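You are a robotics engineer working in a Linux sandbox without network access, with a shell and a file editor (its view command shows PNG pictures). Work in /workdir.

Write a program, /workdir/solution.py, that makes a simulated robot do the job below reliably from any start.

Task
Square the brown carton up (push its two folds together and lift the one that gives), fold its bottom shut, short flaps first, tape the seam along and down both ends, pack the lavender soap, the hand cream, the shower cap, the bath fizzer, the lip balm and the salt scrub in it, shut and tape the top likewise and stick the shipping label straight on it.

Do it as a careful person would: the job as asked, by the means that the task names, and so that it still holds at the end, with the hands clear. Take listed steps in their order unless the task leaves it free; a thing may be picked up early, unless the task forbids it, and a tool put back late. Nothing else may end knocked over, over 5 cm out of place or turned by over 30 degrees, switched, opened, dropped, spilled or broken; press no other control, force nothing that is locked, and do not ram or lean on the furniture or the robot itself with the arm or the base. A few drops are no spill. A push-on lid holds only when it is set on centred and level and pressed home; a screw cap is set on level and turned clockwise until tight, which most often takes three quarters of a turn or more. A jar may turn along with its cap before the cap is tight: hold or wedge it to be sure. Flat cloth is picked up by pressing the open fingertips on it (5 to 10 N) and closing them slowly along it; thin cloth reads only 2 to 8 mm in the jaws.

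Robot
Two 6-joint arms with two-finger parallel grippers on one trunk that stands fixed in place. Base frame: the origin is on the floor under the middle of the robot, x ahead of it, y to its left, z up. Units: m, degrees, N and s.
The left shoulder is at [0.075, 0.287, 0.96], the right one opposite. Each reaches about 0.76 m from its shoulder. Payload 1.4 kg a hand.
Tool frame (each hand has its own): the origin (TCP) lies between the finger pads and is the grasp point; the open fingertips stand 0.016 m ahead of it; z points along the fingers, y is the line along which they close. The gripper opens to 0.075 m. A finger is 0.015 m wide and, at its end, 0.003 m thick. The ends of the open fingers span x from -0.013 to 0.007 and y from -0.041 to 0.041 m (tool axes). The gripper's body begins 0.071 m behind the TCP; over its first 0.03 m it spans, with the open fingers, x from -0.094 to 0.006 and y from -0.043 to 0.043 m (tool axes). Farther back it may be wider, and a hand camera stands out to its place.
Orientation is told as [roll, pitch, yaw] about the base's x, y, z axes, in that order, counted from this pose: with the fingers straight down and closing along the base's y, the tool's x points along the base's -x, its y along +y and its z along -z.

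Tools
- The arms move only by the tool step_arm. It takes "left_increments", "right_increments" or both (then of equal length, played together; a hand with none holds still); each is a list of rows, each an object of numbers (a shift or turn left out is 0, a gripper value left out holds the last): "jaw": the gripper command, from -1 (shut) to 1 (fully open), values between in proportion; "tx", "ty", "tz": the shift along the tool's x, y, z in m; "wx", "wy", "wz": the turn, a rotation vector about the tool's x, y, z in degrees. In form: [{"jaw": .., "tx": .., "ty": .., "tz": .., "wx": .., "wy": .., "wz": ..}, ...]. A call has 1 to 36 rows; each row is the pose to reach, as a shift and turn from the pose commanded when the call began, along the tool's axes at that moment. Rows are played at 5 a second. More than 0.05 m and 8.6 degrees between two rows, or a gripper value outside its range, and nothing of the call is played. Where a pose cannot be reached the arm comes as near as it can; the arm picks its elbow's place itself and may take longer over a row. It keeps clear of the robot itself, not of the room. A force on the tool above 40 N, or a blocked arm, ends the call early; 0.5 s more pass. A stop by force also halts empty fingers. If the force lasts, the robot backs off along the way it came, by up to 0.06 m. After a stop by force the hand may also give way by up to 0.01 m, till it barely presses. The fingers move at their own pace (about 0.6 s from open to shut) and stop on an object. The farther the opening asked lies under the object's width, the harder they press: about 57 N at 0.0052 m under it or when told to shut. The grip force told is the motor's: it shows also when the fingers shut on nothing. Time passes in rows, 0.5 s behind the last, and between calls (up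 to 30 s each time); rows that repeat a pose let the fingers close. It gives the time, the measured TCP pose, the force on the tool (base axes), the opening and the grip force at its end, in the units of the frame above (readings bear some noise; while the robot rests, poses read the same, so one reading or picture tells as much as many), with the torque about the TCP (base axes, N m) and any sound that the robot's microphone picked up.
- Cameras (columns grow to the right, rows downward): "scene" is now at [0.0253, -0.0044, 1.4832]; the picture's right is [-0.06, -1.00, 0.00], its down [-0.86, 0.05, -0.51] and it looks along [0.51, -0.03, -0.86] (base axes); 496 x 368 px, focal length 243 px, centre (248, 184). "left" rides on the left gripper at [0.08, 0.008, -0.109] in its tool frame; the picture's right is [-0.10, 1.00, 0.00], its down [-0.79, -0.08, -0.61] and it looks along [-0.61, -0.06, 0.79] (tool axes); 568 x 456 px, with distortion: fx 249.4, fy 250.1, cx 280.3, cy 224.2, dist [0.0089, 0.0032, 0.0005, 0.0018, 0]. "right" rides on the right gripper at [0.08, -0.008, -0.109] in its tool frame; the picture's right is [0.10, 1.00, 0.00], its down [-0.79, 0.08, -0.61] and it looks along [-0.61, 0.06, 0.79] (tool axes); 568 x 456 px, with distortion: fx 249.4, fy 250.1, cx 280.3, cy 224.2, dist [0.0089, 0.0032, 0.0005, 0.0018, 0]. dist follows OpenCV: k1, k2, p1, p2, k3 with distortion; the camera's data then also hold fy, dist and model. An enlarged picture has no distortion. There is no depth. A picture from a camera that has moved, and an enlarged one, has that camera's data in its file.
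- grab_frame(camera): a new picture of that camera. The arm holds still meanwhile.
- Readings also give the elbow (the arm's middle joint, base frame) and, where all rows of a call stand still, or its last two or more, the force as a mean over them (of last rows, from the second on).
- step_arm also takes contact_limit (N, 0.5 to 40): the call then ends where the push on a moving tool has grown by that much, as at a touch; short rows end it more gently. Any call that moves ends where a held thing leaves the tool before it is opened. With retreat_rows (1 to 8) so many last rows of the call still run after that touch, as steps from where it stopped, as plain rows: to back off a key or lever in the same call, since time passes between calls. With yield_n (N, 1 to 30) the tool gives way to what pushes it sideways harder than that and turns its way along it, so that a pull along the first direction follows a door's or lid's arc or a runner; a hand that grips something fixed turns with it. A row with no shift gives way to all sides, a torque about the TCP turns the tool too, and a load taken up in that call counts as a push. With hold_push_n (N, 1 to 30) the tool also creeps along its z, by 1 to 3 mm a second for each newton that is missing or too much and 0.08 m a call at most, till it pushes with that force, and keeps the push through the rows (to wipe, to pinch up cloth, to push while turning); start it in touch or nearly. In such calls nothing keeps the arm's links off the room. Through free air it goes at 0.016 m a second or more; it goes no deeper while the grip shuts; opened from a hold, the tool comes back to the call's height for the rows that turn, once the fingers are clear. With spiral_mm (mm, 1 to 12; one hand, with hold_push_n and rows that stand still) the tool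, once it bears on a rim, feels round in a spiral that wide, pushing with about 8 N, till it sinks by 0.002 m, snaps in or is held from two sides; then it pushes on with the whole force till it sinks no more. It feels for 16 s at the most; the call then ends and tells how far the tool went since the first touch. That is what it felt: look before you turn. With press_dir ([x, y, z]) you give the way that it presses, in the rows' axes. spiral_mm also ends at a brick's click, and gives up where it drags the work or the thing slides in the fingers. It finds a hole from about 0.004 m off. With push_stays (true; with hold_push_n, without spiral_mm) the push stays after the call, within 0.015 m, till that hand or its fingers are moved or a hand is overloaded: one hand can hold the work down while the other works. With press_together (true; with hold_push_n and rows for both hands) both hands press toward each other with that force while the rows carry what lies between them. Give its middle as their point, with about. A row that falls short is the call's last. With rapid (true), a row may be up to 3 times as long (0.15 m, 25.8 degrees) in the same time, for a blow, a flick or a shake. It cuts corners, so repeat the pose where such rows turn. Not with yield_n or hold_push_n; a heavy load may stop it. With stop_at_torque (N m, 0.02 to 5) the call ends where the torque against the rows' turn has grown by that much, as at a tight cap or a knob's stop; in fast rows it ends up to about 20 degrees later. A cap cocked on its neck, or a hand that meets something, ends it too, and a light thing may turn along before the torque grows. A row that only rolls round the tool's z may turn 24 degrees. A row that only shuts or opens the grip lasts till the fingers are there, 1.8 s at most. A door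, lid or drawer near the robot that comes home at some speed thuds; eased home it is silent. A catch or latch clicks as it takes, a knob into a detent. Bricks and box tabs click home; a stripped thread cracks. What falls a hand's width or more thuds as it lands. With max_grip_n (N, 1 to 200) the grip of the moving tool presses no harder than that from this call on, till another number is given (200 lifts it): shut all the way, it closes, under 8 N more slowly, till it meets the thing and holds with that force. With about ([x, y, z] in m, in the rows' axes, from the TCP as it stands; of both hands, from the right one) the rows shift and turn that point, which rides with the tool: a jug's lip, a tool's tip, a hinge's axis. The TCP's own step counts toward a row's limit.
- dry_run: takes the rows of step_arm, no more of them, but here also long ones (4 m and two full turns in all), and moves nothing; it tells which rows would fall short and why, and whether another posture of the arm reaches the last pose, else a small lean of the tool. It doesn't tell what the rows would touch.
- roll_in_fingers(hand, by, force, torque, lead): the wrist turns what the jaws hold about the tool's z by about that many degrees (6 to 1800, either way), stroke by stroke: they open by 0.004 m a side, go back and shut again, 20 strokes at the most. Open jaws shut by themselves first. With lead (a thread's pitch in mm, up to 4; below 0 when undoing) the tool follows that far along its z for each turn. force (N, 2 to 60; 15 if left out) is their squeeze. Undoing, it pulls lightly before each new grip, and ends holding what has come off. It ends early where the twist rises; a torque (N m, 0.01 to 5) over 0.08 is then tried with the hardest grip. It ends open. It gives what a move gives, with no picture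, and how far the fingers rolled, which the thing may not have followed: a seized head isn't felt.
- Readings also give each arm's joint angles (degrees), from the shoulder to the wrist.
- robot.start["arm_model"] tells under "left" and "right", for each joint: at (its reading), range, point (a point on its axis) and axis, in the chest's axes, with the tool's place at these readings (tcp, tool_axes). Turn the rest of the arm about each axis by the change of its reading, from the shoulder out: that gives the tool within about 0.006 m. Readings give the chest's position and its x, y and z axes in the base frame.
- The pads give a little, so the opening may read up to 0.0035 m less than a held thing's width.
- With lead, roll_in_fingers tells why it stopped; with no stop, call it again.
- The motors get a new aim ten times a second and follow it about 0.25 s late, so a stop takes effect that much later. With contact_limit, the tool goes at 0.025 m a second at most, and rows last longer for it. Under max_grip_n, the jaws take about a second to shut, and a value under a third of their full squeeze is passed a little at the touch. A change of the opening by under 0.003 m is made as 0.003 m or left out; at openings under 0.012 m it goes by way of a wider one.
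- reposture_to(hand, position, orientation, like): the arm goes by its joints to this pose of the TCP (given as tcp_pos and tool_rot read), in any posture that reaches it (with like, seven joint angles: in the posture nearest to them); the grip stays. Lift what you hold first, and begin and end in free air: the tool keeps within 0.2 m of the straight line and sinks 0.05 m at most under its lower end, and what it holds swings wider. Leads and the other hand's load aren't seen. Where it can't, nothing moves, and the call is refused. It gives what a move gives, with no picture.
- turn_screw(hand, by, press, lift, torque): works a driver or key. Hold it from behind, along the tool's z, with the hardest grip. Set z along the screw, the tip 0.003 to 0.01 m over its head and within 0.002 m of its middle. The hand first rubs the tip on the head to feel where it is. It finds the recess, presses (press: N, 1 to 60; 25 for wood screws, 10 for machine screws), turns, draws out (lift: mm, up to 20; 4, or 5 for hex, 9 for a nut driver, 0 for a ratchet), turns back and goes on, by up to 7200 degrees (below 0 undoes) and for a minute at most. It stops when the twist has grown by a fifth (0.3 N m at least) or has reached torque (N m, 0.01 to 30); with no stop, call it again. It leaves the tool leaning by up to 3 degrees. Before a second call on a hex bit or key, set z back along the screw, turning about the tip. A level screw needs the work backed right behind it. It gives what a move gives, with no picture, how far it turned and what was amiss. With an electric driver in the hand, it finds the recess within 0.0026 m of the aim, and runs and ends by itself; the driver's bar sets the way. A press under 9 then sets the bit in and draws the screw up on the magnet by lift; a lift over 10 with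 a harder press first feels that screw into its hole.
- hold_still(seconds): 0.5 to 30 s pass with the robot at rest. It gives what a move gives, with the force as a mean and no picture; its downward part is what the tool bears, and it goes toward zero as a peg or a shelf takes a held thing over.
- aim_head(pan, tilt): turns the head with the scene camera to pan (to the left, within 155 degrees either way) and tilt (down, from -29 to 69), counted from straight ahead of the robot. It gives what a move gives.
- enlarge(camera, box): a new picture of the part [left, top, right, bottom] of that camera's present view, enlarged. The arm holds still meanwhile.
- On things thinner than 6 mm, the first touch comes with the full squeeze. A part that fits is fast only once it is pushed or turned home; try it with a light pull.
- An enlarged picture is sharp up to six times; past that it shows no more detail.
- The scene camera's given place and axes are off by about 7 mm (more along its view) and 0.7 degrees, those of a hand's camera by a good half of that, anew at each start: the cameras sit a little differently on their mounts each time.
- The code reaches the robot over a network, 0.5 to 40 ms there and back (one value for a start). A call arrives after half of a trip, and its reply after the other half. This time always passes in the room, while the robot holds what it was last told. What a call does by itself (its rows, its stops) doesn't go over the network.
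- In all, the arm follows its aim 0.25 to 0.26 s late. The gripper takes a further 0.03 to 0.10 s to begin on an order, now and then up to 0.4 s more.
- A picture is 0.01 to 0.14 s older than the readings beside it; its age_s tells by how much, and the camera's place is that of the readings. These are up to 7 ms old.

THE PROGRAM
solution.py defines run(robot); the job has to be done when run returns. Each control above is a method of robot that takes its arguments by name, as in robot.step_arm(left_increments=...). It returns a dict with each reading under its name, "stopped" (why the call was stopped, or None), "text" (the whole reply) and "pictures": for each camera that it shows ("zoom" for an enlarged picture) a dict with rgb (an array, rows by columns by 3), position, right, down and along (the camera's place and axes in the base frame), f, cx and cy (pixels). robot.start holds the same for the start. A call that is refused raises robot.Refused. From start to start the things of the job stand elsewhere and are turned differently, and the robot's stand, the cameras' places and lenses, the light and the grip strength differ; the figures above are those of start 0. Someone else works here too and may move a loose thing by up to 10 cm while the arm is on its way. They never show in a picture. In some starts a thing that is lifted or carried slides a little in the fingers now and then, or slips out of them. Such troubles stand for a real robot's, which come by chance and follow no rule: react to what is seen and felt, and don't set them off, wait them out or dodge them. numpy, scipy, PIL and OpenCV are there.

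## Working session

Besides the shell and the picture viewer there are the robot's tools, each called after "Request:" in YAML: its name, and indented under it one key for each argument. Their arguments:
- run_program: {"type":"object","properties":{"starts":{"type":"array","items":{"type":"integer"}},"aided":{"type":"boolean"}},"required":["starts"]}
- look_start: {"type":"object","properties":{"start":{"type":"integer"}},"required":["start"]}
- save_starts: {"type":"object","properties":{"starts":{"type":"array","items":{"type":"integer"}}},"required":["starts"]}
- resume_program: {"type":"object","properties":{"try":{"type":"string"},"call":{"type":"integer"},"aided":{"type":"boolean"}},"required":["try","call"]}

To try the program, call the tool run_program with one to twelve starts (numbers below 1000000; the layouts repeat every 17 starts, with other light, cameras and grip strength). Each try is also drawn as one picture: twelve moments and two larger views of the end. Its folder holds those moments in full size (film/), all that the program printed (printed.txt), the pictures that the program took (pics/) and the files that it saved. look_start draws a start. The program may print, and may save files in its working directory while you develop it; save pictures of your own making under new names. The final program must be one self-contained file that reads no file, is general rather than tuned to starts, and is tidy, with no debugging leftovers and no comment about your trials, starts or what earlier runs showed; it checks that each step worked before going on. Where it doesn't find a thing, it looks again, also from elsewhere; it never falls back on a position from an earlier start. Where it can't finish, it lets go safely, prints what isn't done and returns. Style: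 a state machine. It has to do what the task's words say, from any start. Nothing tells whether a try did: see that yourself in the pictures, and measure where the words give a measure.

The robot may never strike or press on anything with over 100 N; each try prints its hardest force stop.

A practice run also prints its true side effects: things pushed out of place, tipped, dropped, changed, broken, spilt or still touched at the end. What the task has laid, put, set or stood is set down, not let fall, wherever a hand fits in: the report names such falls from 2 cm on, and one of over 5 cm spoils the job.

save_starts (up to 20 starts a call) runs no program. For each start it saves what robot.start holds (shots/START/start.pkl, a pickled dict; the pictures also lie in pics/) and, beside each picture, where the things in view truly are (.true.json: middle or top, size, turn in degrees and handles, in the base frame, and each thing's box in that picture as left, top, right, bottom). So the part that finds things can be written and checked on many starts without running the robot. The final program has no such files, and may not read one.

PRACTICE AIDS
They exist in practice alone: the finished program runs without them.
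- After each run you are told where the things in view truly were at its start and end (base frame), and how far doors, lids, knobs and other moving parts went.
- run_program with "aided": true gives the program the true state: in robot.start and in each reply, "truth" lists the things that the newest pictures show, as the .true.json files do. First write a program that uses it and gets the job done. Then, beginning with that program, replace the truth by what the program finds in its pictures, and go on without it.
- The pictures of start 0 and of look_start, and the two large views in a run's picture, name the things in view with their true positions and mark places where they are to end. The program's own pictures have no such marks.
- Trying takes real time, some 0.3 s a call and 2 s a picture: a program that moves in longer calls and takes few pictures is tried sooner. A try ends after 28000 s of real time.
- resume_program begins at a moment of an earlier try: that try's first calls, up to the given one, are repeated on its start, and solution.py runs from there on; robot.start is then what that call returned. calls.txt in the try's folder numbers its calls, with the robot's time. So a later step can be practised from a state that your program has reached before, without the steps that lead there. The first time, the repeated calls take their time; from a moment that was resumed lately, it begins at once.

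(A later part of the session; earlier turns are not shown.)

```bash
cd /workdir; for r in 095_start36 095_start27 095_start22; do echo "## $r"; grep -A17 "== stand" runs/$r/log.txt | grep -v -E "see (tape|label|tray|leaf|lav|hand|shower|bath|lip|salt)|choose" | cut -c1-170 | head -34; done
```

```text
## 095_start36
== stand call 171 t 190 cpu 29
   stand (-0.02, 20, -1, 46)
      [173] see carton: 399 116 1 78 4 -16 0 4 r0.76 n207 
[176] 0 r [305  63 886] e[ 1 -1  1] 1d F[ 0 -1 -2] w34
      [177] snap 
   call 178 | stopped in row 4 (right hand): the held thing left the tool; the commanded pose is now the measured one
trouble stand Trouble('stopped in row 4 (right hand): the held thing left the tool; the commanded pose is now the measured one') 
TROUBLE stand
[178]  l [301 329 983] e[0 0 0] 0d F[-1  0  0] w0 | r [304  61 896] e[0 0 0] 0d F[-1 -2  1] w16
      [187] see carton: 405 118 -1 69 6 -19 3 0 r0.74 n382 | true 405 130 -1 90 nan nan nan nan
--
== stand call 196 t 213 cpu 35
   stand (0, 30, -1, 46)
      [198] see carton: 405 121 -1 67 11 -20 1 1 r0.73 n294 | true 405 130 -1 64 0 -1 -0 0
[201] 0 r [308  66 877] e[ 0  0 -1] 0d F[0 0 1] w34
      [202] snap 405 130 -1 64 0 -1 -0 0
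[203] 11.5 r [308  64 889] e[ 5 -1  4] 2d F[-2 -1  2] w17
      [204] snap 402 146 -5 53 0 -11 -0 0
   call 205 | stopped in row 2 (right hand): the held thing left the tool; the commanded pose is now the measured one
trouble stand Trouble('stopped in row 2 (right hand): the held thing left the tool; the commanded pose is now the measured one') 
TROUBLE stand
[205]  l [100 620 984] e[0 0 0] 0d F[ 0 -1  0] w0 | r [307  66 897] e[0 0 0] 0d F[0 0 1] w9
      [214] see carton: 424 126 1 72 12 -18 5 5 r0.13 n362 | true 430 78 36 90 nan nan nan nan
      [215] see carton: 504 120 31 69 13 -18 -2 -6 r0.36 n834 (-107) (178) | true 430 78 36 90 nan nan nan nan
--
== stand call 225 t 242 cpu 44
   stand (-0.02, 20, -1, 34)
      [227] see carton: 523 151 30 87 12 -18 -2 -1 r0.22 n354 | true 432 165 23 70 nan -9 -0 1
      [228] see carton: 434 164 22 70 4 -21 -1 -7 r0.66 n721 (-109) (367) | true 432 165 23 70 nan -9 -0 1
trouble stand Trouble('the carton has moved') 
TROUBLE stand
[228]  l [100 620 984] e[0 0 0] 0d F[0 0 0] w0 | r [433 -11 918] e[ 2 -1 -1] 1d F[-2 -1 -1] w68
      [234] see carton: 434 164 22 70 2 -21 -4 -8 r0.74 n413 | true 432 165 23 90 nan nan nan nan
--
## 095_start27
== stand call 170 t 191 cpu 29
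   stand (-0.02, 20, -1, 34)
      [172] see carton: 405 17 15 82 1 -9 -1 -5 r0.66 n326 | true 406 18 16 81 0 0 -0 0
[175] 0 r [322 -48 893] e[ 0  1 -1] 1d F[0 1 0] w25
      [176] snap 406 19 15 81 0 -0 -0 0
[177] 8.5 r [325 -46 905] e[5 3 7] 2d F[-1 -1  1] w13
      [178] snap 408 25 14 78 0 -10 -0 0
   call 179 | stopped in row 3 (right hand): the held thing left the tool; the commanded pose is now the measured one
trouble stand Trouble('stopped in row 3 (right hand): the held thing left the tool; the commanded pose is now the measured one') 
TROUBLE stand
[179]  l [300 329 984] e[0 0 0] 0d F[-1 -1  1] w0 | r [328 -46 915] e[0 0 0] 0d F[-1  0  1] w7
      [188] see carton: 403 27 9 71 1 -13 -2 -8 r0.69 n403 | true 403 29 10 90 nan nan nan nan
--
== stand call 197 t 216 cpu 35
   stand (-0.02, 20, -1, 34)
      [199] see carton: 402 29 9 70 2 -15 -3 -10 r0.72 n320 | true 403 29 10 69 0 -6 -0 0
[202] 0 r [318 -58 889] e[ 0  0 -1] 0d F[ 0 -1  0] w25
      [203] snap 403 29 10 69 0 -6 -0 0
   call 204 | stopped in row 3 (right hand): the held thing left the tool; the commanded pose is now the measured one
trouble stand Trouble('stopped in row 3 (right hand): the held thing left the tool; the commanded pose is now the measured one') 
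TROUBLE stand
[204]  l [ 99 620 984] e[0 0 0] 0d F[0 1 0] w0 | r [320 -56 900] e[0 0 0] 0d F[ 0 -2  0] w12
      [213] see carton: 414 22 13 76 4 -15 -7 -10 r0.10 n414 | true 425 -9 27 90 nan nan nan nan
      [214] see carton: 424 -7 27 64 4 -15 -3 -9 r0.70 n840 (-91) (462) | true 425 -9 27 90 nan nan nan nan
--
== stand call 245 t 285 cpu 45
   stand (-0.02, 20, -1, 34)
      [247] see carton: 424 -10 27 85 0 -14 -2 -11 r0.68 n322 | true 426 -11 27 86 0 -6 0 1
[250] 0 r [352 -82 899] e[ 0  0 -1] 0d F[-1  1 -2] w25
      [251] snap 426 -11 27 86 0 -6 nan 1
[252] 8.5 r [358 -79 913] e[ 8  4 10] 3d F[-1 -1  1] w13
      [253] snap 427 -5 25 83 0 -16 nan 1
   call 254 | stopped in row 3 (right hand): the held thing left the tool; the commanded pose is now the measured one
trouble stand Trouble('stopped in row 3 (right hand): the held thing left the tool; the commanded pose is now the measured one') 
## 095_start22
== stand call 150 t 173 cpu 29
   stand (0, 30, -1, 40)
      [152] see carton: 409 106 -2 79 2 -9 -0 -3 r0.74 n249 | true 410 102 -2 80 0 0 0 0
[155] 0 r [313  80 889] e[ 1 -1  1] 0d F[ 0  0 -2] w29
      [156] snap 410 102 -2 80 0 -0 0 0
   call 157 | stopped in row 3 (right hand): the held thing left the tool; the commanded pose is now the measured one
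trouble stand Trouble('stopped in row 3 (right hand): the held thing left the tool; the commanded pose is now the measured one') 
TROUBLE stand
[157]  l [301 331 983] e[0 0 0] 0d F[ 1 -2  1] w0 | r [315  81 900] e[0 0 0] 0d F[-1  0  1] w13
      [166] see carton: 382 78 0 71 3 -11 -1 -1 r0.20 n395 | true 474 68 30 90 nan nan nan nan
      [167] see carton: 479 56 29 72 5 -3 2 -1 r0.63 n804 (-100) (389) | true 474 68 30 90 nan nan nan nan
--
== stand call 175 t 197 cpu 37
   stand (-0.02, 30, -1, 34)
      [177] see carton: 474 70 30 66 3 -5 3 0 r0.71 n368 | true 474 68 30 65 0 -2 -0 1
trouble stand Trouble('the carton has moved') 
TROUBLE stand
[177]  l [100 621 985] e[0 1 1] 0d F[1 0 0] w0 | r [395 -65 912] e[ 0  1 -2] 1d F[-2 -1  0] w68
      [183] see carton: 473 71 30 65 3 -5 -5 -0 r0.69 n420 | true 474 68 30 90 nan nan nan nan
```

```bash
cd /workdir; r=095_start66; grep -E "calib|adjust" runs/$r/log.txt | cut -c1-250; sed -n '/== survey/,/== square/p' runs/$r/log.txt | grep -v -E "choose" | cut -c1-170 | head -60; sed -n '/== stand/,/== ready_gun/p;/== set_upright/,$p' runs/$r/log.txt | grep -v -E "see (tape|label|tray|leaf|lav|hand|shower|bath|lip|salt)|choose" | cut -c1-170
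```

```text
== calibrate call 2 t 1 cpu 1
   adjust 3484 median 0.43 [174 130 175  71 112 115 138 107  28 103  62  60 166  92 123 182  48  73  93  97 156 142  51 158  89] rest [0.4 0.4 0.3 1.7 1.5 1.8] [1 1 3 1 2 1 2 3 1 1 2 0 4 2 3 3 2 2 1 3 3 2 3 2 2]
   adjust 4549 median 0.48 [230 153 188  91 121 137 148 139  33 110  74  90 184  96 128 182  84  75 119 110 195 156  60 157 105] rest [0.5 0.4 0.5 2.  1.5 1.8] [1 2 4 2 2 1 2 3 1 2 2 1 4 2 2 3 2 2 1 4 3 2 3 2 4]
   calib head [  3 -19  -1] [-1.38  0.11  0.2 ] left [ 6 -4  7] [ 0.41  0.59 -0.04  1.    1.64 -1.29] [ 1 -3 -1] [0 0 0] right [ 0 -1  8] [ 0.13  0.43  0.28 -1.05  0.16  0.23] [-4  0  4] [0 0 0]
== survey call 45 t 62 cpu 8
      [46] see tape gun: 342 526 -1 r0.83 n245 | true 342 524 0
      [47] see tape gun: 342 526 -1 r0.82 n245 | true 342 524 0
      [48] see label feeder: 487 354 -0 r0.87 n203 | true 489 355 0
      [49] see label feeder: 487 354 -0 r0.81 n203 | true 489 355 0
      [50] see carton: 292 230 0 0 -1 0 -0 -0 r0.74 n270 
      [51] see carton: 292 233 -0 -2 -1 0 -0 -0 r0.58 n293 
      [52] see tray: 296 -166 -0 r0.58 n165 
      [53] see tray: 296 -162 0 r0.54 n165 
      [56] see tray: 269 -226 15 r0.79 n196 | true 270 -226 15
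      [57] see tray: 269 -226 15 r0.79 n197 
      [58] see leaflet: 616 156 -0 r0.75 n230 
      [59] see leaflet: 615 155 0 r0.76 n230 
      [60] see lavender soap: 244 -322 19 0 0 0 r0.87 n116 | true 244 -321 18
      [61] see lavender soap: 244 -322 19 0 0 0 r0.90 n116 | true 244 -321 18
      [62] see hand cream: 236 -236 12 0 0 0 r0.88 n124 | true 236 -235 12
      [63] see hand cream: 236 -236 12 0 0 0 r0.87 n124 | true 236 -235 12
      [64] see salt scrub: 345 -291 0 0 0 0 r0.82 n67 | true 344 -291 15
      [65] see salt scrub: 344 -291 0 0 0 0 r0.80 n67 | true 344 -291 15
      [66] see shower cap: 195 -159 18 0 0 0 r0.89 n51 | true 195 -158 18
      [67] see shower cap: 195 -159 18 0 0 0 r0.91 n50 | true 195 -158 18
      [68] see bath fizzer: 306 -129 12 0 0 0 r0.86 n88 | true 306 -128 12
      [69] see bath fizzer: 306 -129 12 0 0 0 r0.93 n88 | true 306 -128 12
      [70] see lip balm: 335 -209 0 0 0 0 r0.67 n58 | true 336 -208 15
      [71] see lip balm: 336 -209 0 0 0 0 r0.63 n58 | true 336 -208 15
   edge [ 0.1281  0.6012 -0.3851] 0.1281362966714383
== lay_out call 72 t 84 cpu 24
   lay out [ 0.2921  0.2325 -0.0767] (np.float64(0.12), np.float64(12.263285831985261)) -> [ 0.3467  0.2078 12.7975  0.1413]
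      [75] see carton: 292 232 -0 -2 -1 -0 -0 -0 r0.39 n184 
      [76] see carton: 312 232 0 -2 -0 0 -1 -1 r0.40 n562 (114) (142) 
trouble lay_out Trouble('the carton has moved') 
TROUBLE lay_out
[76]  l [291 263 784] e[-1  1  1] 1d F[-1 -1  0] w0 | r [293  81 788] e[ 1 -1  1] 0d F[ 0  0 -1] w0
      [79] see tape gun: 342 526 -1 r0.83 n245 | true 342 524 0
      [80] see label feeder: 487 354 -0 r0.81 n203 | true 489 355 0
      [81] see carton: 293 233 0 -1 -1 0 -1 -0 r0.61 n279 
      [82] see tray: 269 -226 15 r0.81 n105 
      [83] see leaflet: 615 155 0 r0.76 n230 
      [84] see lavender soap: 244 -323 18 0 0 0 r0.91 n116 | true 244 -321 18
      [85] see hand cream: 236 -236 13 0 0 0 r0.87 n124 | true 236 -235 12
      [86] see salt scrub: 344 -291 0 0 0 0 r0.80 n67 | true 344 -291 15
      [87] see shower cap: 195 -159 18 0 0 0 r0.90 n51 | true 195 -158 18
      [88] see bath fizzer: 306 -129 12 0 0 0 r0.93 n88 | true 306 -128 12
      [89] see lip balm: 333 -207 0 0 0 0 r0.63 n58 | true 336 -208 15
      [90] see lip balm: 335 -209 0 0 0 0 r0.64 n116 (52) (56) | true 336 -208 15
== lay_out call 90 t 115 cpu 31
   lay out [0.2928 0.2326 0.2977] (np.float64(0.135), np.float64(12.016927415836001)) -> [ 0.3434  0.209  13.6     0.1417]
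      [93] see carton: 291 230 -0 1 -1 0 -2 0 r0.57 n186 
[102] pressed l [-1 29 15] e[-1 -1  1] 1d F[  0  -3 -13] w0 | r [  -2 -148   19] e[-2  2  2] 1d F[  2   6 -11] w0
[106] slid l [-2 33 15] e[-2  3  1] 1d F[ 4 -4 -8] w0 | r [  -7 -150   17] e[-7  0  1] 2d F[  7   0 -10] w0
      [108] see carton: 336 208 10 4 -1 -2 -2 1 r0.67 n312 (163) (55) 
== lay_out call 108 t 143 cpu 33
   lay out [0.3362 0.2077 9.6263] (np.float64(0.135), np.float64(4.069190060162036)) -> [ 0.3416  0.2093 13.2013  0.1413]
      [111] see carton: 337 206 10 3 -0 -4 -2 2 r0.66 n349 
[122] pressed l [ 0 79 13] e[ 0 -1  2] 1d F[  0  -5 -17] w0 | r [  -1 -148   17] e[-1  2  2] 1d F[ -2   1 -10] w0
[126] slid l [ 1 80 13] e[1 0 3] 0d F[ 0  1 -8] w0 | r [  -1 -151   16] e[-1 -1  1] 0d F[  8   3 -10] w0
      [128] see carton: 344 207 14 2 0 -6 -2 3 r0.68 n352 (188) (175) 
== lay_out call 128 t 161 cpu 35
   lay out [ 0.3443  0.2072 13.588 ] (np.float64(0.135), np.float64(3.1350897131053195)) -> [ 0.3451  0.2091 13.2293  0.1419]
== square call 128 t 161 cpu 36
== stand call 186 t 224 cpu 39
   stand (-0.04, 40, -1, 46)
      [188] see carton: 371 78 13 81 1 -15 -2 -4 r0.79 n350 | true 372 78 13 81 0 0 -0 0
[191] 0 r [296  -3 889] e[2 1 2] 1d F[1 1 0] w34
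      [192] snap 374 80 13 81 0 -1 -0 0
[193] 11.5 r [296  -1 904] e[7 5 9] 3d F[-2 -2  1] w18
      [194] snap 366 109 10 66 0 -11 -0 0
[195] 23.0 r [299   0 915] e[ 9  5 10] 4d F[-1  0  1] w11
      [196] snap 358 120 9 61 nan -19 -0 0
[197] 46 r [308   0 933] e[ 9  3 10] 4d F[0 0 1] w4
      [198] snap 350 125 9 58 nan -28 -0 0
[198] pinched r [308   0 933] e[ 9  3 10] 4d F[0 0 1] w4
[207] stood r [439 -27 966] e[4 1 5] 1d F[ 2  3 -5] w3
      [208] snap 432 62 36 82 0 0 -0 -0
      [213] see carton: 435 64 36 81 1 1 -0 -9 r0.64 n528 (261) (26) | true 431 64 36 82 0 0 nan nan
== ready_gun call 213 t 253 cpu 43
== set_upright call 505 t 675 cpu 104
   stand (-0.02, 10, 1, 34)
      [507] see carton: 422 48 2 89 90 90 90 90 r0.64 n145 (71) (46) 
[510] 0 l [327  65 965] e[0 0 1] 0d F[ 0 -1  0] w25
      [511] snap 
   call 512 | stopped in row 3 (left hand): the held thing left the tool; the commanded pose is now the measured one
trouble set_upright Trouble('stopped in row 3 (left hand): the held thing left the tool; the commanded pose is now the measured one') 
TROUBLE set_upright
[512]  l [329  65 974] e[0 0 0] 0d F[ 1  1 -1] w13 | r [ 302 -329  983] e[0 0 0] 0d F[-1 -1  0] w50
      [520] see carton: 396 50 4 89 90 90 90 90 r0.61 n366 (170) (57) 
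== set_upright call 530 t 699 cpu 111
   stand (-0.02, 10, 1, 34)
      [532] see carton: 396 50 4 89 90 90 90 90 r0.66 n152 (78) (23) 
[535] 0 l [300  64 964] e[-1  1 -1] 0d F[-1  2  0] w25
      [536] snap 
   call 537 | stopped in row 3 (left hand): the held thing left the tool; the commanded pose is now the measured one
trouble set_upright Trouble('stopped in row 3 (left hand): the held thing left the tool; the commanded pose is now the measured one') 
TROUBLE set_upright
[537]  l [303  65 976] e[0 0 0] 0d F[ 1 -1 -3] w13 | r [  99 -621  984] e[0 0 0] 0d F[ 0 -1  0] w50
      [545] see carton: 539 78 1 90 0 0 27 0 r0.29 n370 (14) (49) | true 468 99 15 90 nan nan nan nan
      [546] see carton: 467 99 15 90 -2 4 4 0 r0.70 n911 (-80) (168) (467) | true 468 99 15 90 nan nan nan nan
== make_room call 556 t 727 cpu 125
   pinch (np.float64(0.0049999999999999906), 0, -90)
      [559] see carton: 468 99 15 90 -2 4 5 1 r0.62 n387 | true 468 99 15 90 -2 1 1 1
[562] pinch l [444 172 893] e[0 0 0] 0d F[ 0  1 -1] w2
[567] dragged l [275 113 895] e[0 0 0] 0d F[ -7  -4 -22] w2
      [568] snap 311 45 23 90 -2 -2 1 1
      [573] see carton: 313 45 23 90 -3 2 4 0 r0.67 n500 (259) (80) | true 311 45 23 90 -2 -1 nan 1
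== pack call 573 t 763 cpu 129
```

```bash
cd /workdir; ls; cat src/i_square.py
```

```text
__pycache__
dev
last.sh
mont.py
pics
runs
shots
solution.py
src
src_075
src_076
src_079
src_080
src_084
src_088
src_090
src_091
src_093
src_094
src_ctx10
start0
# ---------------------------------------------------- squaring the carton up

# The angle between the walls, the push on the folds, and how much of the sideways shift has been made.
SQUARING = ((2, 26, 0), (5, 26, 0), (9, 23, 0), (15, 17, 0), (25, 12, 0), (40, 8.5, 0), (55, 6, 0), (70, 5, 0), (85, 4.5, 0),
            (88, 4.5, 0.33), (92, 4.5, 0.67), (100, 3.5, 1))
FORK = 0.045


def corner(angle):
    """The fold that gives, in the frame of the lying carton."""
    return V(0, -HALF[0] - 2 * HALF[1] * cos(angle), CARD + 2 * HALF[1] * sin(angle))


def outline(angle):
    """Points round the ends and along the folds of the lying carton."""
    folds = np.array([HALF[0] * Y, -HALF[0] * Y, corner(angle), corner(angle) + 2 * HALF[0] * Y])
    xs = np.linspace(-1, 1, 9) * (WALL / 2 + FLAP)
    ring = np.concatenate([np.linspace(a, b, 7, endpoint=False) for a, b in zip(folds, np.roll(folds, 1, 0))])
    return np.concatenate([ring + X * x for x in xs[[0, -1]]] + [folds + X * x for x in xs[1:-1]])


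def on_fold(h, angle, lean=0, pitch=0):
    """A shut tool on its fold: the left one low at the fold that stays, the right one just under the one that rises."""
    if h == 'left':
        up = np.interp(angle, (55, 70, 85, 92), (0, 0.002, 0.012, 0.015))
        return tip([0, HALF[0] + 0.4 * up, 0.0015 + up], leaning(np.interp(angle, (70, 100), (-35, -44)), pitch))
    under = spin(0, -12) @ V(0, np.interp(angle, (0, 60), (0.002, 0.006)), np.interp(angle, (10, 50), (0.005, 0.012)))
    return tip(corner(angle) - under, leaning(5 + lean * np.interp(angle, (40, 90), (0, 1)), pitch))


def fork(angle, pitch=0):
    """The right tool astride the raised fold, with a finger on the top wall and one on the side wall."""
    steep = max(angle, 68)
    along = FORK * cos(22) - CARD / sin(steep) + (FORK * sin(22) - CARD) * cos(steep) / sin(steep)
    return tip(corner(angle) + V(0, along, CARD), leaning(22, pitch), FORK / 2)


def flap_edge(shape, x, flap):
    """A frame in the middle of a flap's free edge, with x into the flap and z out of its outer face."""
    return shape.frames(x[None])[0, 4 + flap] @ pose(FLAP * Z, np.column_stack([-Z, Y, X]))


def on_flap(h, spot, side, flip, slope=0, bent=0, off=0.0, bite=0.022):
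    """A tool round a flap's edge, in the edge's frame: at a spot along it, turned inward by side, and sloping down.

    The flap is bent outward by an angle, and the middle between the fingers lies a distance off its edge."""
    edge = V(FLAP * (1 - cos(bent)), -SIDE[h] * spot, FLAP * sin(bent))
    return pose(edge, spin(1, slope)) @ tip([bite, 0, off], spin(2, -SIDE[h] * side) @ axes(X, x=flip * Y))


def squaring_cost(g, rows):
    """For rows of x, y, heading of the flat carton and of its later shift to the right: how much room the squaring lacks."""
    F, shut = flat(*rows.T[:3]), hand_balls(0)
    later = F @ flat(0, -np.maximum(rows[:, 3], 0), 0, 0)
    pushes = [(h, [shifted(on_fold(h, 2, 0, pitch), 0.018 * SIDE[h] * Y)], shut) for h in HANDS for pitch in (0, 5, 10)]
    pushes += [('right', [on_fold('right', 70, 25, 10)], shut)]
    edge = pose(corner(78) + V(-WALL / 2 - FLAP, HALF[0], 0))
    grips = [('right', [fork(135, 10)], hand_balls(FORK)),
             ('right', [edge @ on_flap('right', -0.02, side, -1, 44, 0, 0.017, -0.02) for side in (10, 30)], hand_balls(0.068))]
    rising = np.concatenate([outline(angle) for angle in (2, 45, 90)])
    return (crowding(g, g.carton, F, rising, pushes, 0.025) + crowding(g, g.carton, later, np.r_[outline(110), outline(135)], grips, 0.025)
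            + (rows[:, 3] / 0.25) ** 2)


def best_shift(g):
    """The shift that suits the flat carton where it lies, and the cost."""
    rows = np.array([[*g.carton.x[:3], shift] for shift in np.linspace(0, 0.15, 11)])
    costs = squaring_cost(g, rows)
    return rows[costs.argmin(), 3], costs.min()


def squaring_place(g):
    """Where the flat carton is best squared up, of the places to which it can be slid past the other things."""
    here, blocks, edge = np.r_[g.carton.x[:3], 0.05], g.boxes(g.carton), outline(2)

    def gaps(rows):
        return clearance(placed(flat(*rows.T[:3]), edge), np.zeros(len(edge)), blocks)

    def cost(rows):
        on_the_way = np.min([gaps(here + share * (rows - here)) for share in (0.25, 0.5, 0.75)], 0)
        return squaring_cost(g, rows) + 6 * lack(on_the_way + spare, 0.02) + (((rows - here) / (0.25, 0.25, 70, 9)) ** 2).sum(1)

    spare = max(0, 0.02 - gaps(here[None])[0])
    return cheapest(cost, here, (0.06, 0.06, 12, 0.05), 1000)


def slide_flat(g, goal):
    """Both hands press on the flat carton and slide it."""
    way, paths = [blend(g.carton.frame, goal, s) for s in np.linspace(0, 1, 5)], {}
    keys = [(y, about_z, lean) for y in (0, 0.05) for about_z in (-20, 0, 20, 40, 60) for lean in (10, 20, 30, 40)]
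    cost = V(*[y + abs(about_z) / 400 + abs(25 - lean) / 150 for y, about_z, lean in keys])
    for h, spot in zip(HANDS, (V(0, 0.08, 0.008), V(0, -0.15, 0.012))):
        options = [[F @ tip(spot - y * Y, spin(2, SIDE[h] * about_z) @ leaning(-SIDE[h] * lean, 8)) for F in way]
                   for y, about_z, lean in keys]
        options = [[shifted(P[0], 0.035 * Z)] + P for P in options]
        above, *paths[h] = options[choose(g, h, options, cost=cost)]
        g.travel(h, above, width=0)
    g.confirm(g.carton, slack=0.015)
    g.follow({h: [shifted(P[0], up * Z) for up in (0.02, 0.012)] for h, P in paths.items()}, v=0.05)
    for h, P in paths.items():
        g.touch(h, -0.018 * Z, 4.5, 0.003)
        paths[h] = [shifted(T, np.clip(g.tcp(h)[2, 3] - P[0][2, 3] - 0.002, -0.004, 0.006) * Z) for T in P]
    g.push = dict.fromkeys(HANDS, -9 * Z)
    g.follow({h: [P[0]] * 2 for h, P in paths.items()}, v=0.03)
    g.show('pressed', F=way[0])  # dev
    g.drag = {h: 3 * unit(P[-1][:3, 3] - P[0][:3, 3] + 1e-6) for h, P in paths.items()}
    g.carton.expect(frame=goal)
    g.follow({h: P[1:] for h, P in paths.items()}, v=0.06, w=15, most=4)
    g.show('slid', F=goal)  # dev
    g.relax(*HANDS)
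    g.move({h: shifted(g.aim[h], 0.04 * Z) for h in HANDS}, v=0.06)


def push_folds(g, shift, vigour):
    """The hands push the two folds together while the right one lifts its fold, till the walls are past square."""
    C, paths, out = g.carton.frame, {}, {}
    keys = [(lean, pitch) for lean in (0, 12, 25, 35) for pitch in (0, 5, 10)]
    for h in HANDS:
        options = [[C @ shifted(on_fold(h, angle, *key), -share * shift * Y) for angle, _, share in SQUARING] for key in keys]
        paths[h], out[h] = options[choose(g, h, options, cost=V(*[lean / 150 + pitch / 80 for lean, pitch in keys]))], SIDE[h] * C[:3, 1]
        g.travel(h, shifted(paths[h][0], 0.018 * out[h] + 0.04 * Z), width=0)
    moved = g.confirm(g.carton)
    paths = {h: [moved @ T for T in P] for h, P in paths.items()}
    g.follow({h: [shifted(P[0], 0.018 * out[h] + up * Z) for up in (0.02, 0.008)] for h, P in paths.items()}, v=0.06)
    for h in HANDS:
        g.touch(h, -0.021 * Z, 4.5, 0.0035)
        table = tip_of(g.tcp(h))[2] - TABLE
        g.show('table', [h], F=C)  # dev
        if abs(table) > 0.009:
            raise Trouble('the table is not felt beside the fold')
        paths[h] = [shifted(T, table * Z) for T in paths[h]]
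    g.move({h: shifted(P[0], 0.016 * out[h] + 0.006 * Z) for h, P in paths.items()}, v=0.05)
    g.follow({h: [shifted(P[0], off * out[h]) for off in (0.015, 0.011, 0.007)] for h, P in paths.items()}, v=0.05, most=4)
    g.move({h: shifted(P[0], -0.002 * out[h]) for h, P in paths.items()}, v=0.03, rest=1)
    g.show('in', F=C)  # dev
    for k, (angle, force, _) in enumerate(SQUARING):
        force *= vigour if angle < 20 else 1
        g.push = {'left': -force * (out['left'] + 0.25 * Z), 'right': -force * out['right'] - angle / 30 * Z}
        g.move({h: P[k] for h, P in paths.items()}, v=0.06, rest=int(angle < 20))
        g.show(angle, F=C)  # dev
        if angle in (2, 15, 55, 100): g.snap(at(C, [0, -0.03, 0.06]), 2)  # dev
        stuck = angle == 40 and np.linalg.norm(tip_of(g.tcp('left')) - tip_of(g.tcp('right'))) > 0.366
        if stuck:
            g.move({'right': paths['right'][0]}, v=0.06)
            break
    else:
        g.carton.expect(frame=C @ pose(-shift * Y), angle=43)
    g.push = {h: np.zeros(3) for h in HANDS}
    if not stuck:
        g.move({'right': [shifted(T, shift * out['right']) for T in paths['right'][8:4:-1]]}, v=0.08)
    g.move({h: shifted(g.aim[h], 0.02 * out[h] + 0.01 * Z) for h in HANDS}, v=0.06)
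    g.move({h: shifted(g.aim[h], 0.02 * out[h] + 0.04 * Z) for h in HANDS}, v=0.1)


def overbend(g):
    """The right hand bends the half open carton as far as it goes, so that it springs back to nearly square."""
    C, start = g.carton.frame, g.carton.angle
    left, angles = C[:3, 1], (start, *np.linspace(start + 8, 104, 5), 112, 120, 128, 135)
    options = [[C @ fork(angle, pitch) for angle in (*angles, 90, 80, 72)] for pitch in (0, 6, 12, 20)]
    path = options[choose(g, 'right', options, width=FORK, cost=V(0, 0.05, 0.1, 0.4))]
    beside = (0.025, 0.03), (0.015, 0.008), (0.005, 0.008), (0.03, 0.03), (0.06, 0.09), (0.12, 0.14)
    options = [[C @ tip([0, HALF[0] + y, z], leaning(-42, pitch)) for y, z in beside] for pitch in (-10, 0, 10)]
    stop = options[choose(g, 'left', options, cost=V(0.1, 0, 0.1))]
    g.travel('left', stop[0], width=0)
    g.travel('right', shifted(path[0], 0.03 * Z - 0.015 * left), width=FORK)
    g.still_there(g.carton)
    g.follow({'left': stop[1], 'right': shifted(path[0], 0.004 * Z - 0.012 * left)}, v=0.06)
    g.move({'left': stop[2], 'right': path[0]}, v=0.05)
    for angle, T in zip(angles[1:], path[1:]):
        g.push['right'] = 3.5 * (angle < 105) * left - np.interp(angle, (70, 100), (1, 7)) * Z
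        g.move({'right': T}, v=0.07, rest=int(angle in (104, 135)))
        if angle in (104, 135): g.show(angle, F=C); g.snap(at(C, [0, -0.03, 0.06]), 2)  # dev
        if angle == 104:
            g.move({'left': stop[3:]}, v=0.12)
    g.carton.expect(angle=77)
    g.push['right'] = -2 * Z
    g.move({'right': path[8:4:-1]}, v=0.06)
    g.push['right'] = np.zeros(3)
    g.move({'right': [shifted(T, 0.004 * k * Z) for k, T in enumerate(path[-3:])] + [shifted(path[-1], 0.05 * Z - 0.06 * left)]}, v=0.07)


def stand_up(g, h, way, S):
    """A hand pinches the near flap of the lying carton's top wall, and stands the carton on its far end, at S."""
    carton, blocks = g.carton, g.boxes(g.carton)
    start = flap_edge(carton.shape, carton.x, RIGHT if way == STANDING else 4 + NEAR)
    body = at(inv(start), carton.shape.points(carton.x[None])[0][0, ::9])
    goal = np.r_[spot_of(S), carton.x[3:] if way == STANDING else SHUT_BELOW]
    end = flap_edge(CARTON[way], goal, RIGHT if way == STANDING else FAR)

    def lifted(E):
        P = at(E, body)
        ups = TABLE + np.arange(0.025, 0.11, 0.01) - P[:, 2].min()
        return shifted(E, Z * ups[np.argmax(np.minimum(clearance(P + ups[:, None, None] * Z, np.zeros(len(P)), blocks), 0.015))])

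    ways = {slope: [lifted(blend(start @ pose(R=spin(1, slope)), end, s)) for s in np.linspace(0, 1, 7)] + [end]
            for slope in (26, 34, 40, 46, 52)}
    keys = list(product((-0.04, -0.02, 0, 0.02), range(-10, 41, 10), (1, -1), ways))
    options = [[start @ on_flap(h, *key, 0, 0.017, bite) for bite in (-0.02, 0.025)]
               + [E @ on_flap(h, *key[:3]) for E in ways[key[3]]] for key in keys]
    cost = V(*[3 * abs(spot + 0.01) + abs(side - 10) / 150 + ((slope - 32) / 28) ** 2 for spot, side, _, slope in keys])
    best = choose(g, h, options, width=0.068, other=g.body(OTHER[h]), cost=cost)
    path, slope = options[best], keys[best][3]
    log('   stand', keys[best])  # dev
    g.travel(h, path[0], width=0.068)
    g.confirm(carton)
    g.follow({h: path[:2]})
    for bent in (0, slope / 4, slope / 2, slope):     # the lower finger stays on the edge, and the upper one just on the flap
        width = 0.025 * sin(slope - bent) / cos(slope - bent) + 0.008 * (bent == 0)
        T = start @ on_flap(h, *keys[best], 0.85 * bent, width / 2, 0.025)
        g.move({h: T}, v=0.04, rest=2, width={h: width})
        g.show(bent, [h]); g.snap(start[:3, 3], 3)  # dev
    g.show('pinched', [h])  # dev
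    if not 0.0015 < g.width(h) < 0.007:
        raise Trouble('the flap is not between the fingers')
    g.load[h] = Load(mass=0.09)
    carton.expect(way, S)
    g.move({h: path[2:-1]}, v=0.11, w=35)
    g.follow({h: [shifted(path[-1], up * Z) for up in (0.028, 0.022)]}, v=0.05)
    g.touch(h, -0.03 * Z, 5, 0.005)
    g.show('stood', [h]); g.snap(end[:3, 3], 2)  # dev
    g.load[h] = EMPTY
    release(g, h)
```

```bash
cd /workdir; diff src_094/i_square.py src/i_square.py; diff -rq src_094 src; cat src/x7.py; cat src/mk.sh
```

```text
43,45c43,48
< def on_flap(h, spot, side, flip, depth=0.022, slope=0):
<     """A tool round a flap's edge, in the edge's frame: at a spot along it, turned inward by side, and sloping down."""
<     return pose([0, -SIDE[h] * spot, 0.008 * slope / 42], spin(1, slope)) @ tip(depth * X, spin(2, -SIDE[h] * side) @ axes(X, x=flip * Y))
---
> def on_flap(h, spot, side, flip, slope=0, bent=0, off=0.0, bite=0.022):
>     """A tool round a flap's edge, in the edge's frame: at a spot along it, turned inward by side, and sloping down.
> 
>     The flap is bent outward by an angle, and the middle between the fingers lies a distance off its edge."""
>     edge = V(FLAP * (1 - cos(bent)), -SIDE[h] * spot, FLAP * sin(bent))
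>     return pose(edge, spin(1, slope)) @ tip([bite, 0, off], spin(2, -SIDE[h] * side) @ axes(X, x=flip * Y))
56c59
<              ('right', [edge @ on_flap('right', -0.02, side, -1, -0.02, 48) for side in (10, 30)], hand_balls(0.056))]
---
>              ('right', [edge @ on_flap('right', -0.02, side, -1, 44, 0, 0.017, -0.02) for side in (10, 30)], hand_balls(0.068))]
193,199c196,202
<             for slope in (26, 34, 42, 50, 57)}
<     keys = list(product((-0.04, -0.02, 0, 0.02), range(-10, 41, 10), ways, (1, -1)))
<     options = [[start @ on_flap(h, spot, side, flip, depth, slope) for depth in (-0.02, 0.022)]
<                + [E @ on_flap(h, spot, side, flip) for E in ways[slope]] for spot, side, slope, flip in keys]
<     cost = V(*[3 * abs(spot + 0.01) + abs(side - 10) / 150 + abs(slope - 38) / 60 for spot, side, slope, _ in keys])
<     best = choose(g, h, options, width=0.066, other=g.body(OTHER[h]), cost=cost)
<     path, slope = options[best], keys[best][2]
---
>             for slope in (26, 34, 40, 46, 52)}
>     keys = list(product((-0.04, -0.02, 0, 0.02), range(-10, 41, 10), (1, -1), ways))
>     options = [[start @ on_flap(h, *key, 0, 0.017, bite) for bite in (-0.02, 0.025)]
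>                + [E @ on_flap(h, *key[:3]) for E in ways[key[3]]] for key in keys]
>     cost = V(*[3 * abs(spot + 0.01) + abs(side - 10) / 150 + ((slope - 32) / 28) ** 2 for spot, side, _, slope in keys])
>     best = choose(g, h, options, width=0.068, other=g.body(OTHER[h]), cost=cost)
>     path, slope = options[best], keys[best][3]
201c204
<     g.travel(h, path[0], width=0.056 + 0.015 * (slope > 42))
---
>     g.travel(h, path[0], width=0.068)
204,206c207,212
<     for width, ahead, up in ((0.04, 0.001, 0.006), (0.025, 0.004, 0.017), (0, 0.008, 0.033)):
<         g.move({h: shifted(path[1], slope / 42 * (ahead * start[:3, 0] + up * Z))}, v=0.03, rest=2, width={h: width})
<     g.show('pinched', [h]); g.snap(start[:3, 3], 2)  # dev
---
>     for bent in (0, slope / 4, slope / 2, slope):     # the lower finger stays on the edge, and the upper one just on the flap
>         width = 0.025 * sin(slope - bent) / cos(slope - bent) + 0.008 * (bent == 0)
>         T = start @ on_flap(h, *keys[best], 0.85 * bent, width / 2, 0.025)
>         g.move({h: T}, v=0.04, rest=2, width={h: width})
>         g.show(bent, [h]); g.snap(start[:3, 3], 3)  # dev
>     g.show('pinched', [h])  # dev
Files src_094/h_bench.py and src/h_bench.py differ
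Files src_094/i_square.py and src/i_square.py differ
Files src_094/m_pack.py and src/m_pack.py differ
Files src_094/o_job.py and src/o_job.py differ
Only in src: x8.py
RESUME = [("091_start40", 305), ("091_start38", 299), ("091_start49", 68), ("091_start37", 717), ("089_start17", 357), ("089_start23", 290)]
def trial(g, job):
    g.strict = False; job.TRIES = 3; g.stop_at = ('tip_over', 'peel', 'ready_gun') if g.n < 100 else ('tip_over', 'peel')
    job.run()
#!/bin/bash
cd /workdir/src; cat [a-z]_*.py dev_rig.py "$@" > /workdir/solution.py; python3 -c "import ast;ast.parse(open('/workdir/solution.py').read())"
```

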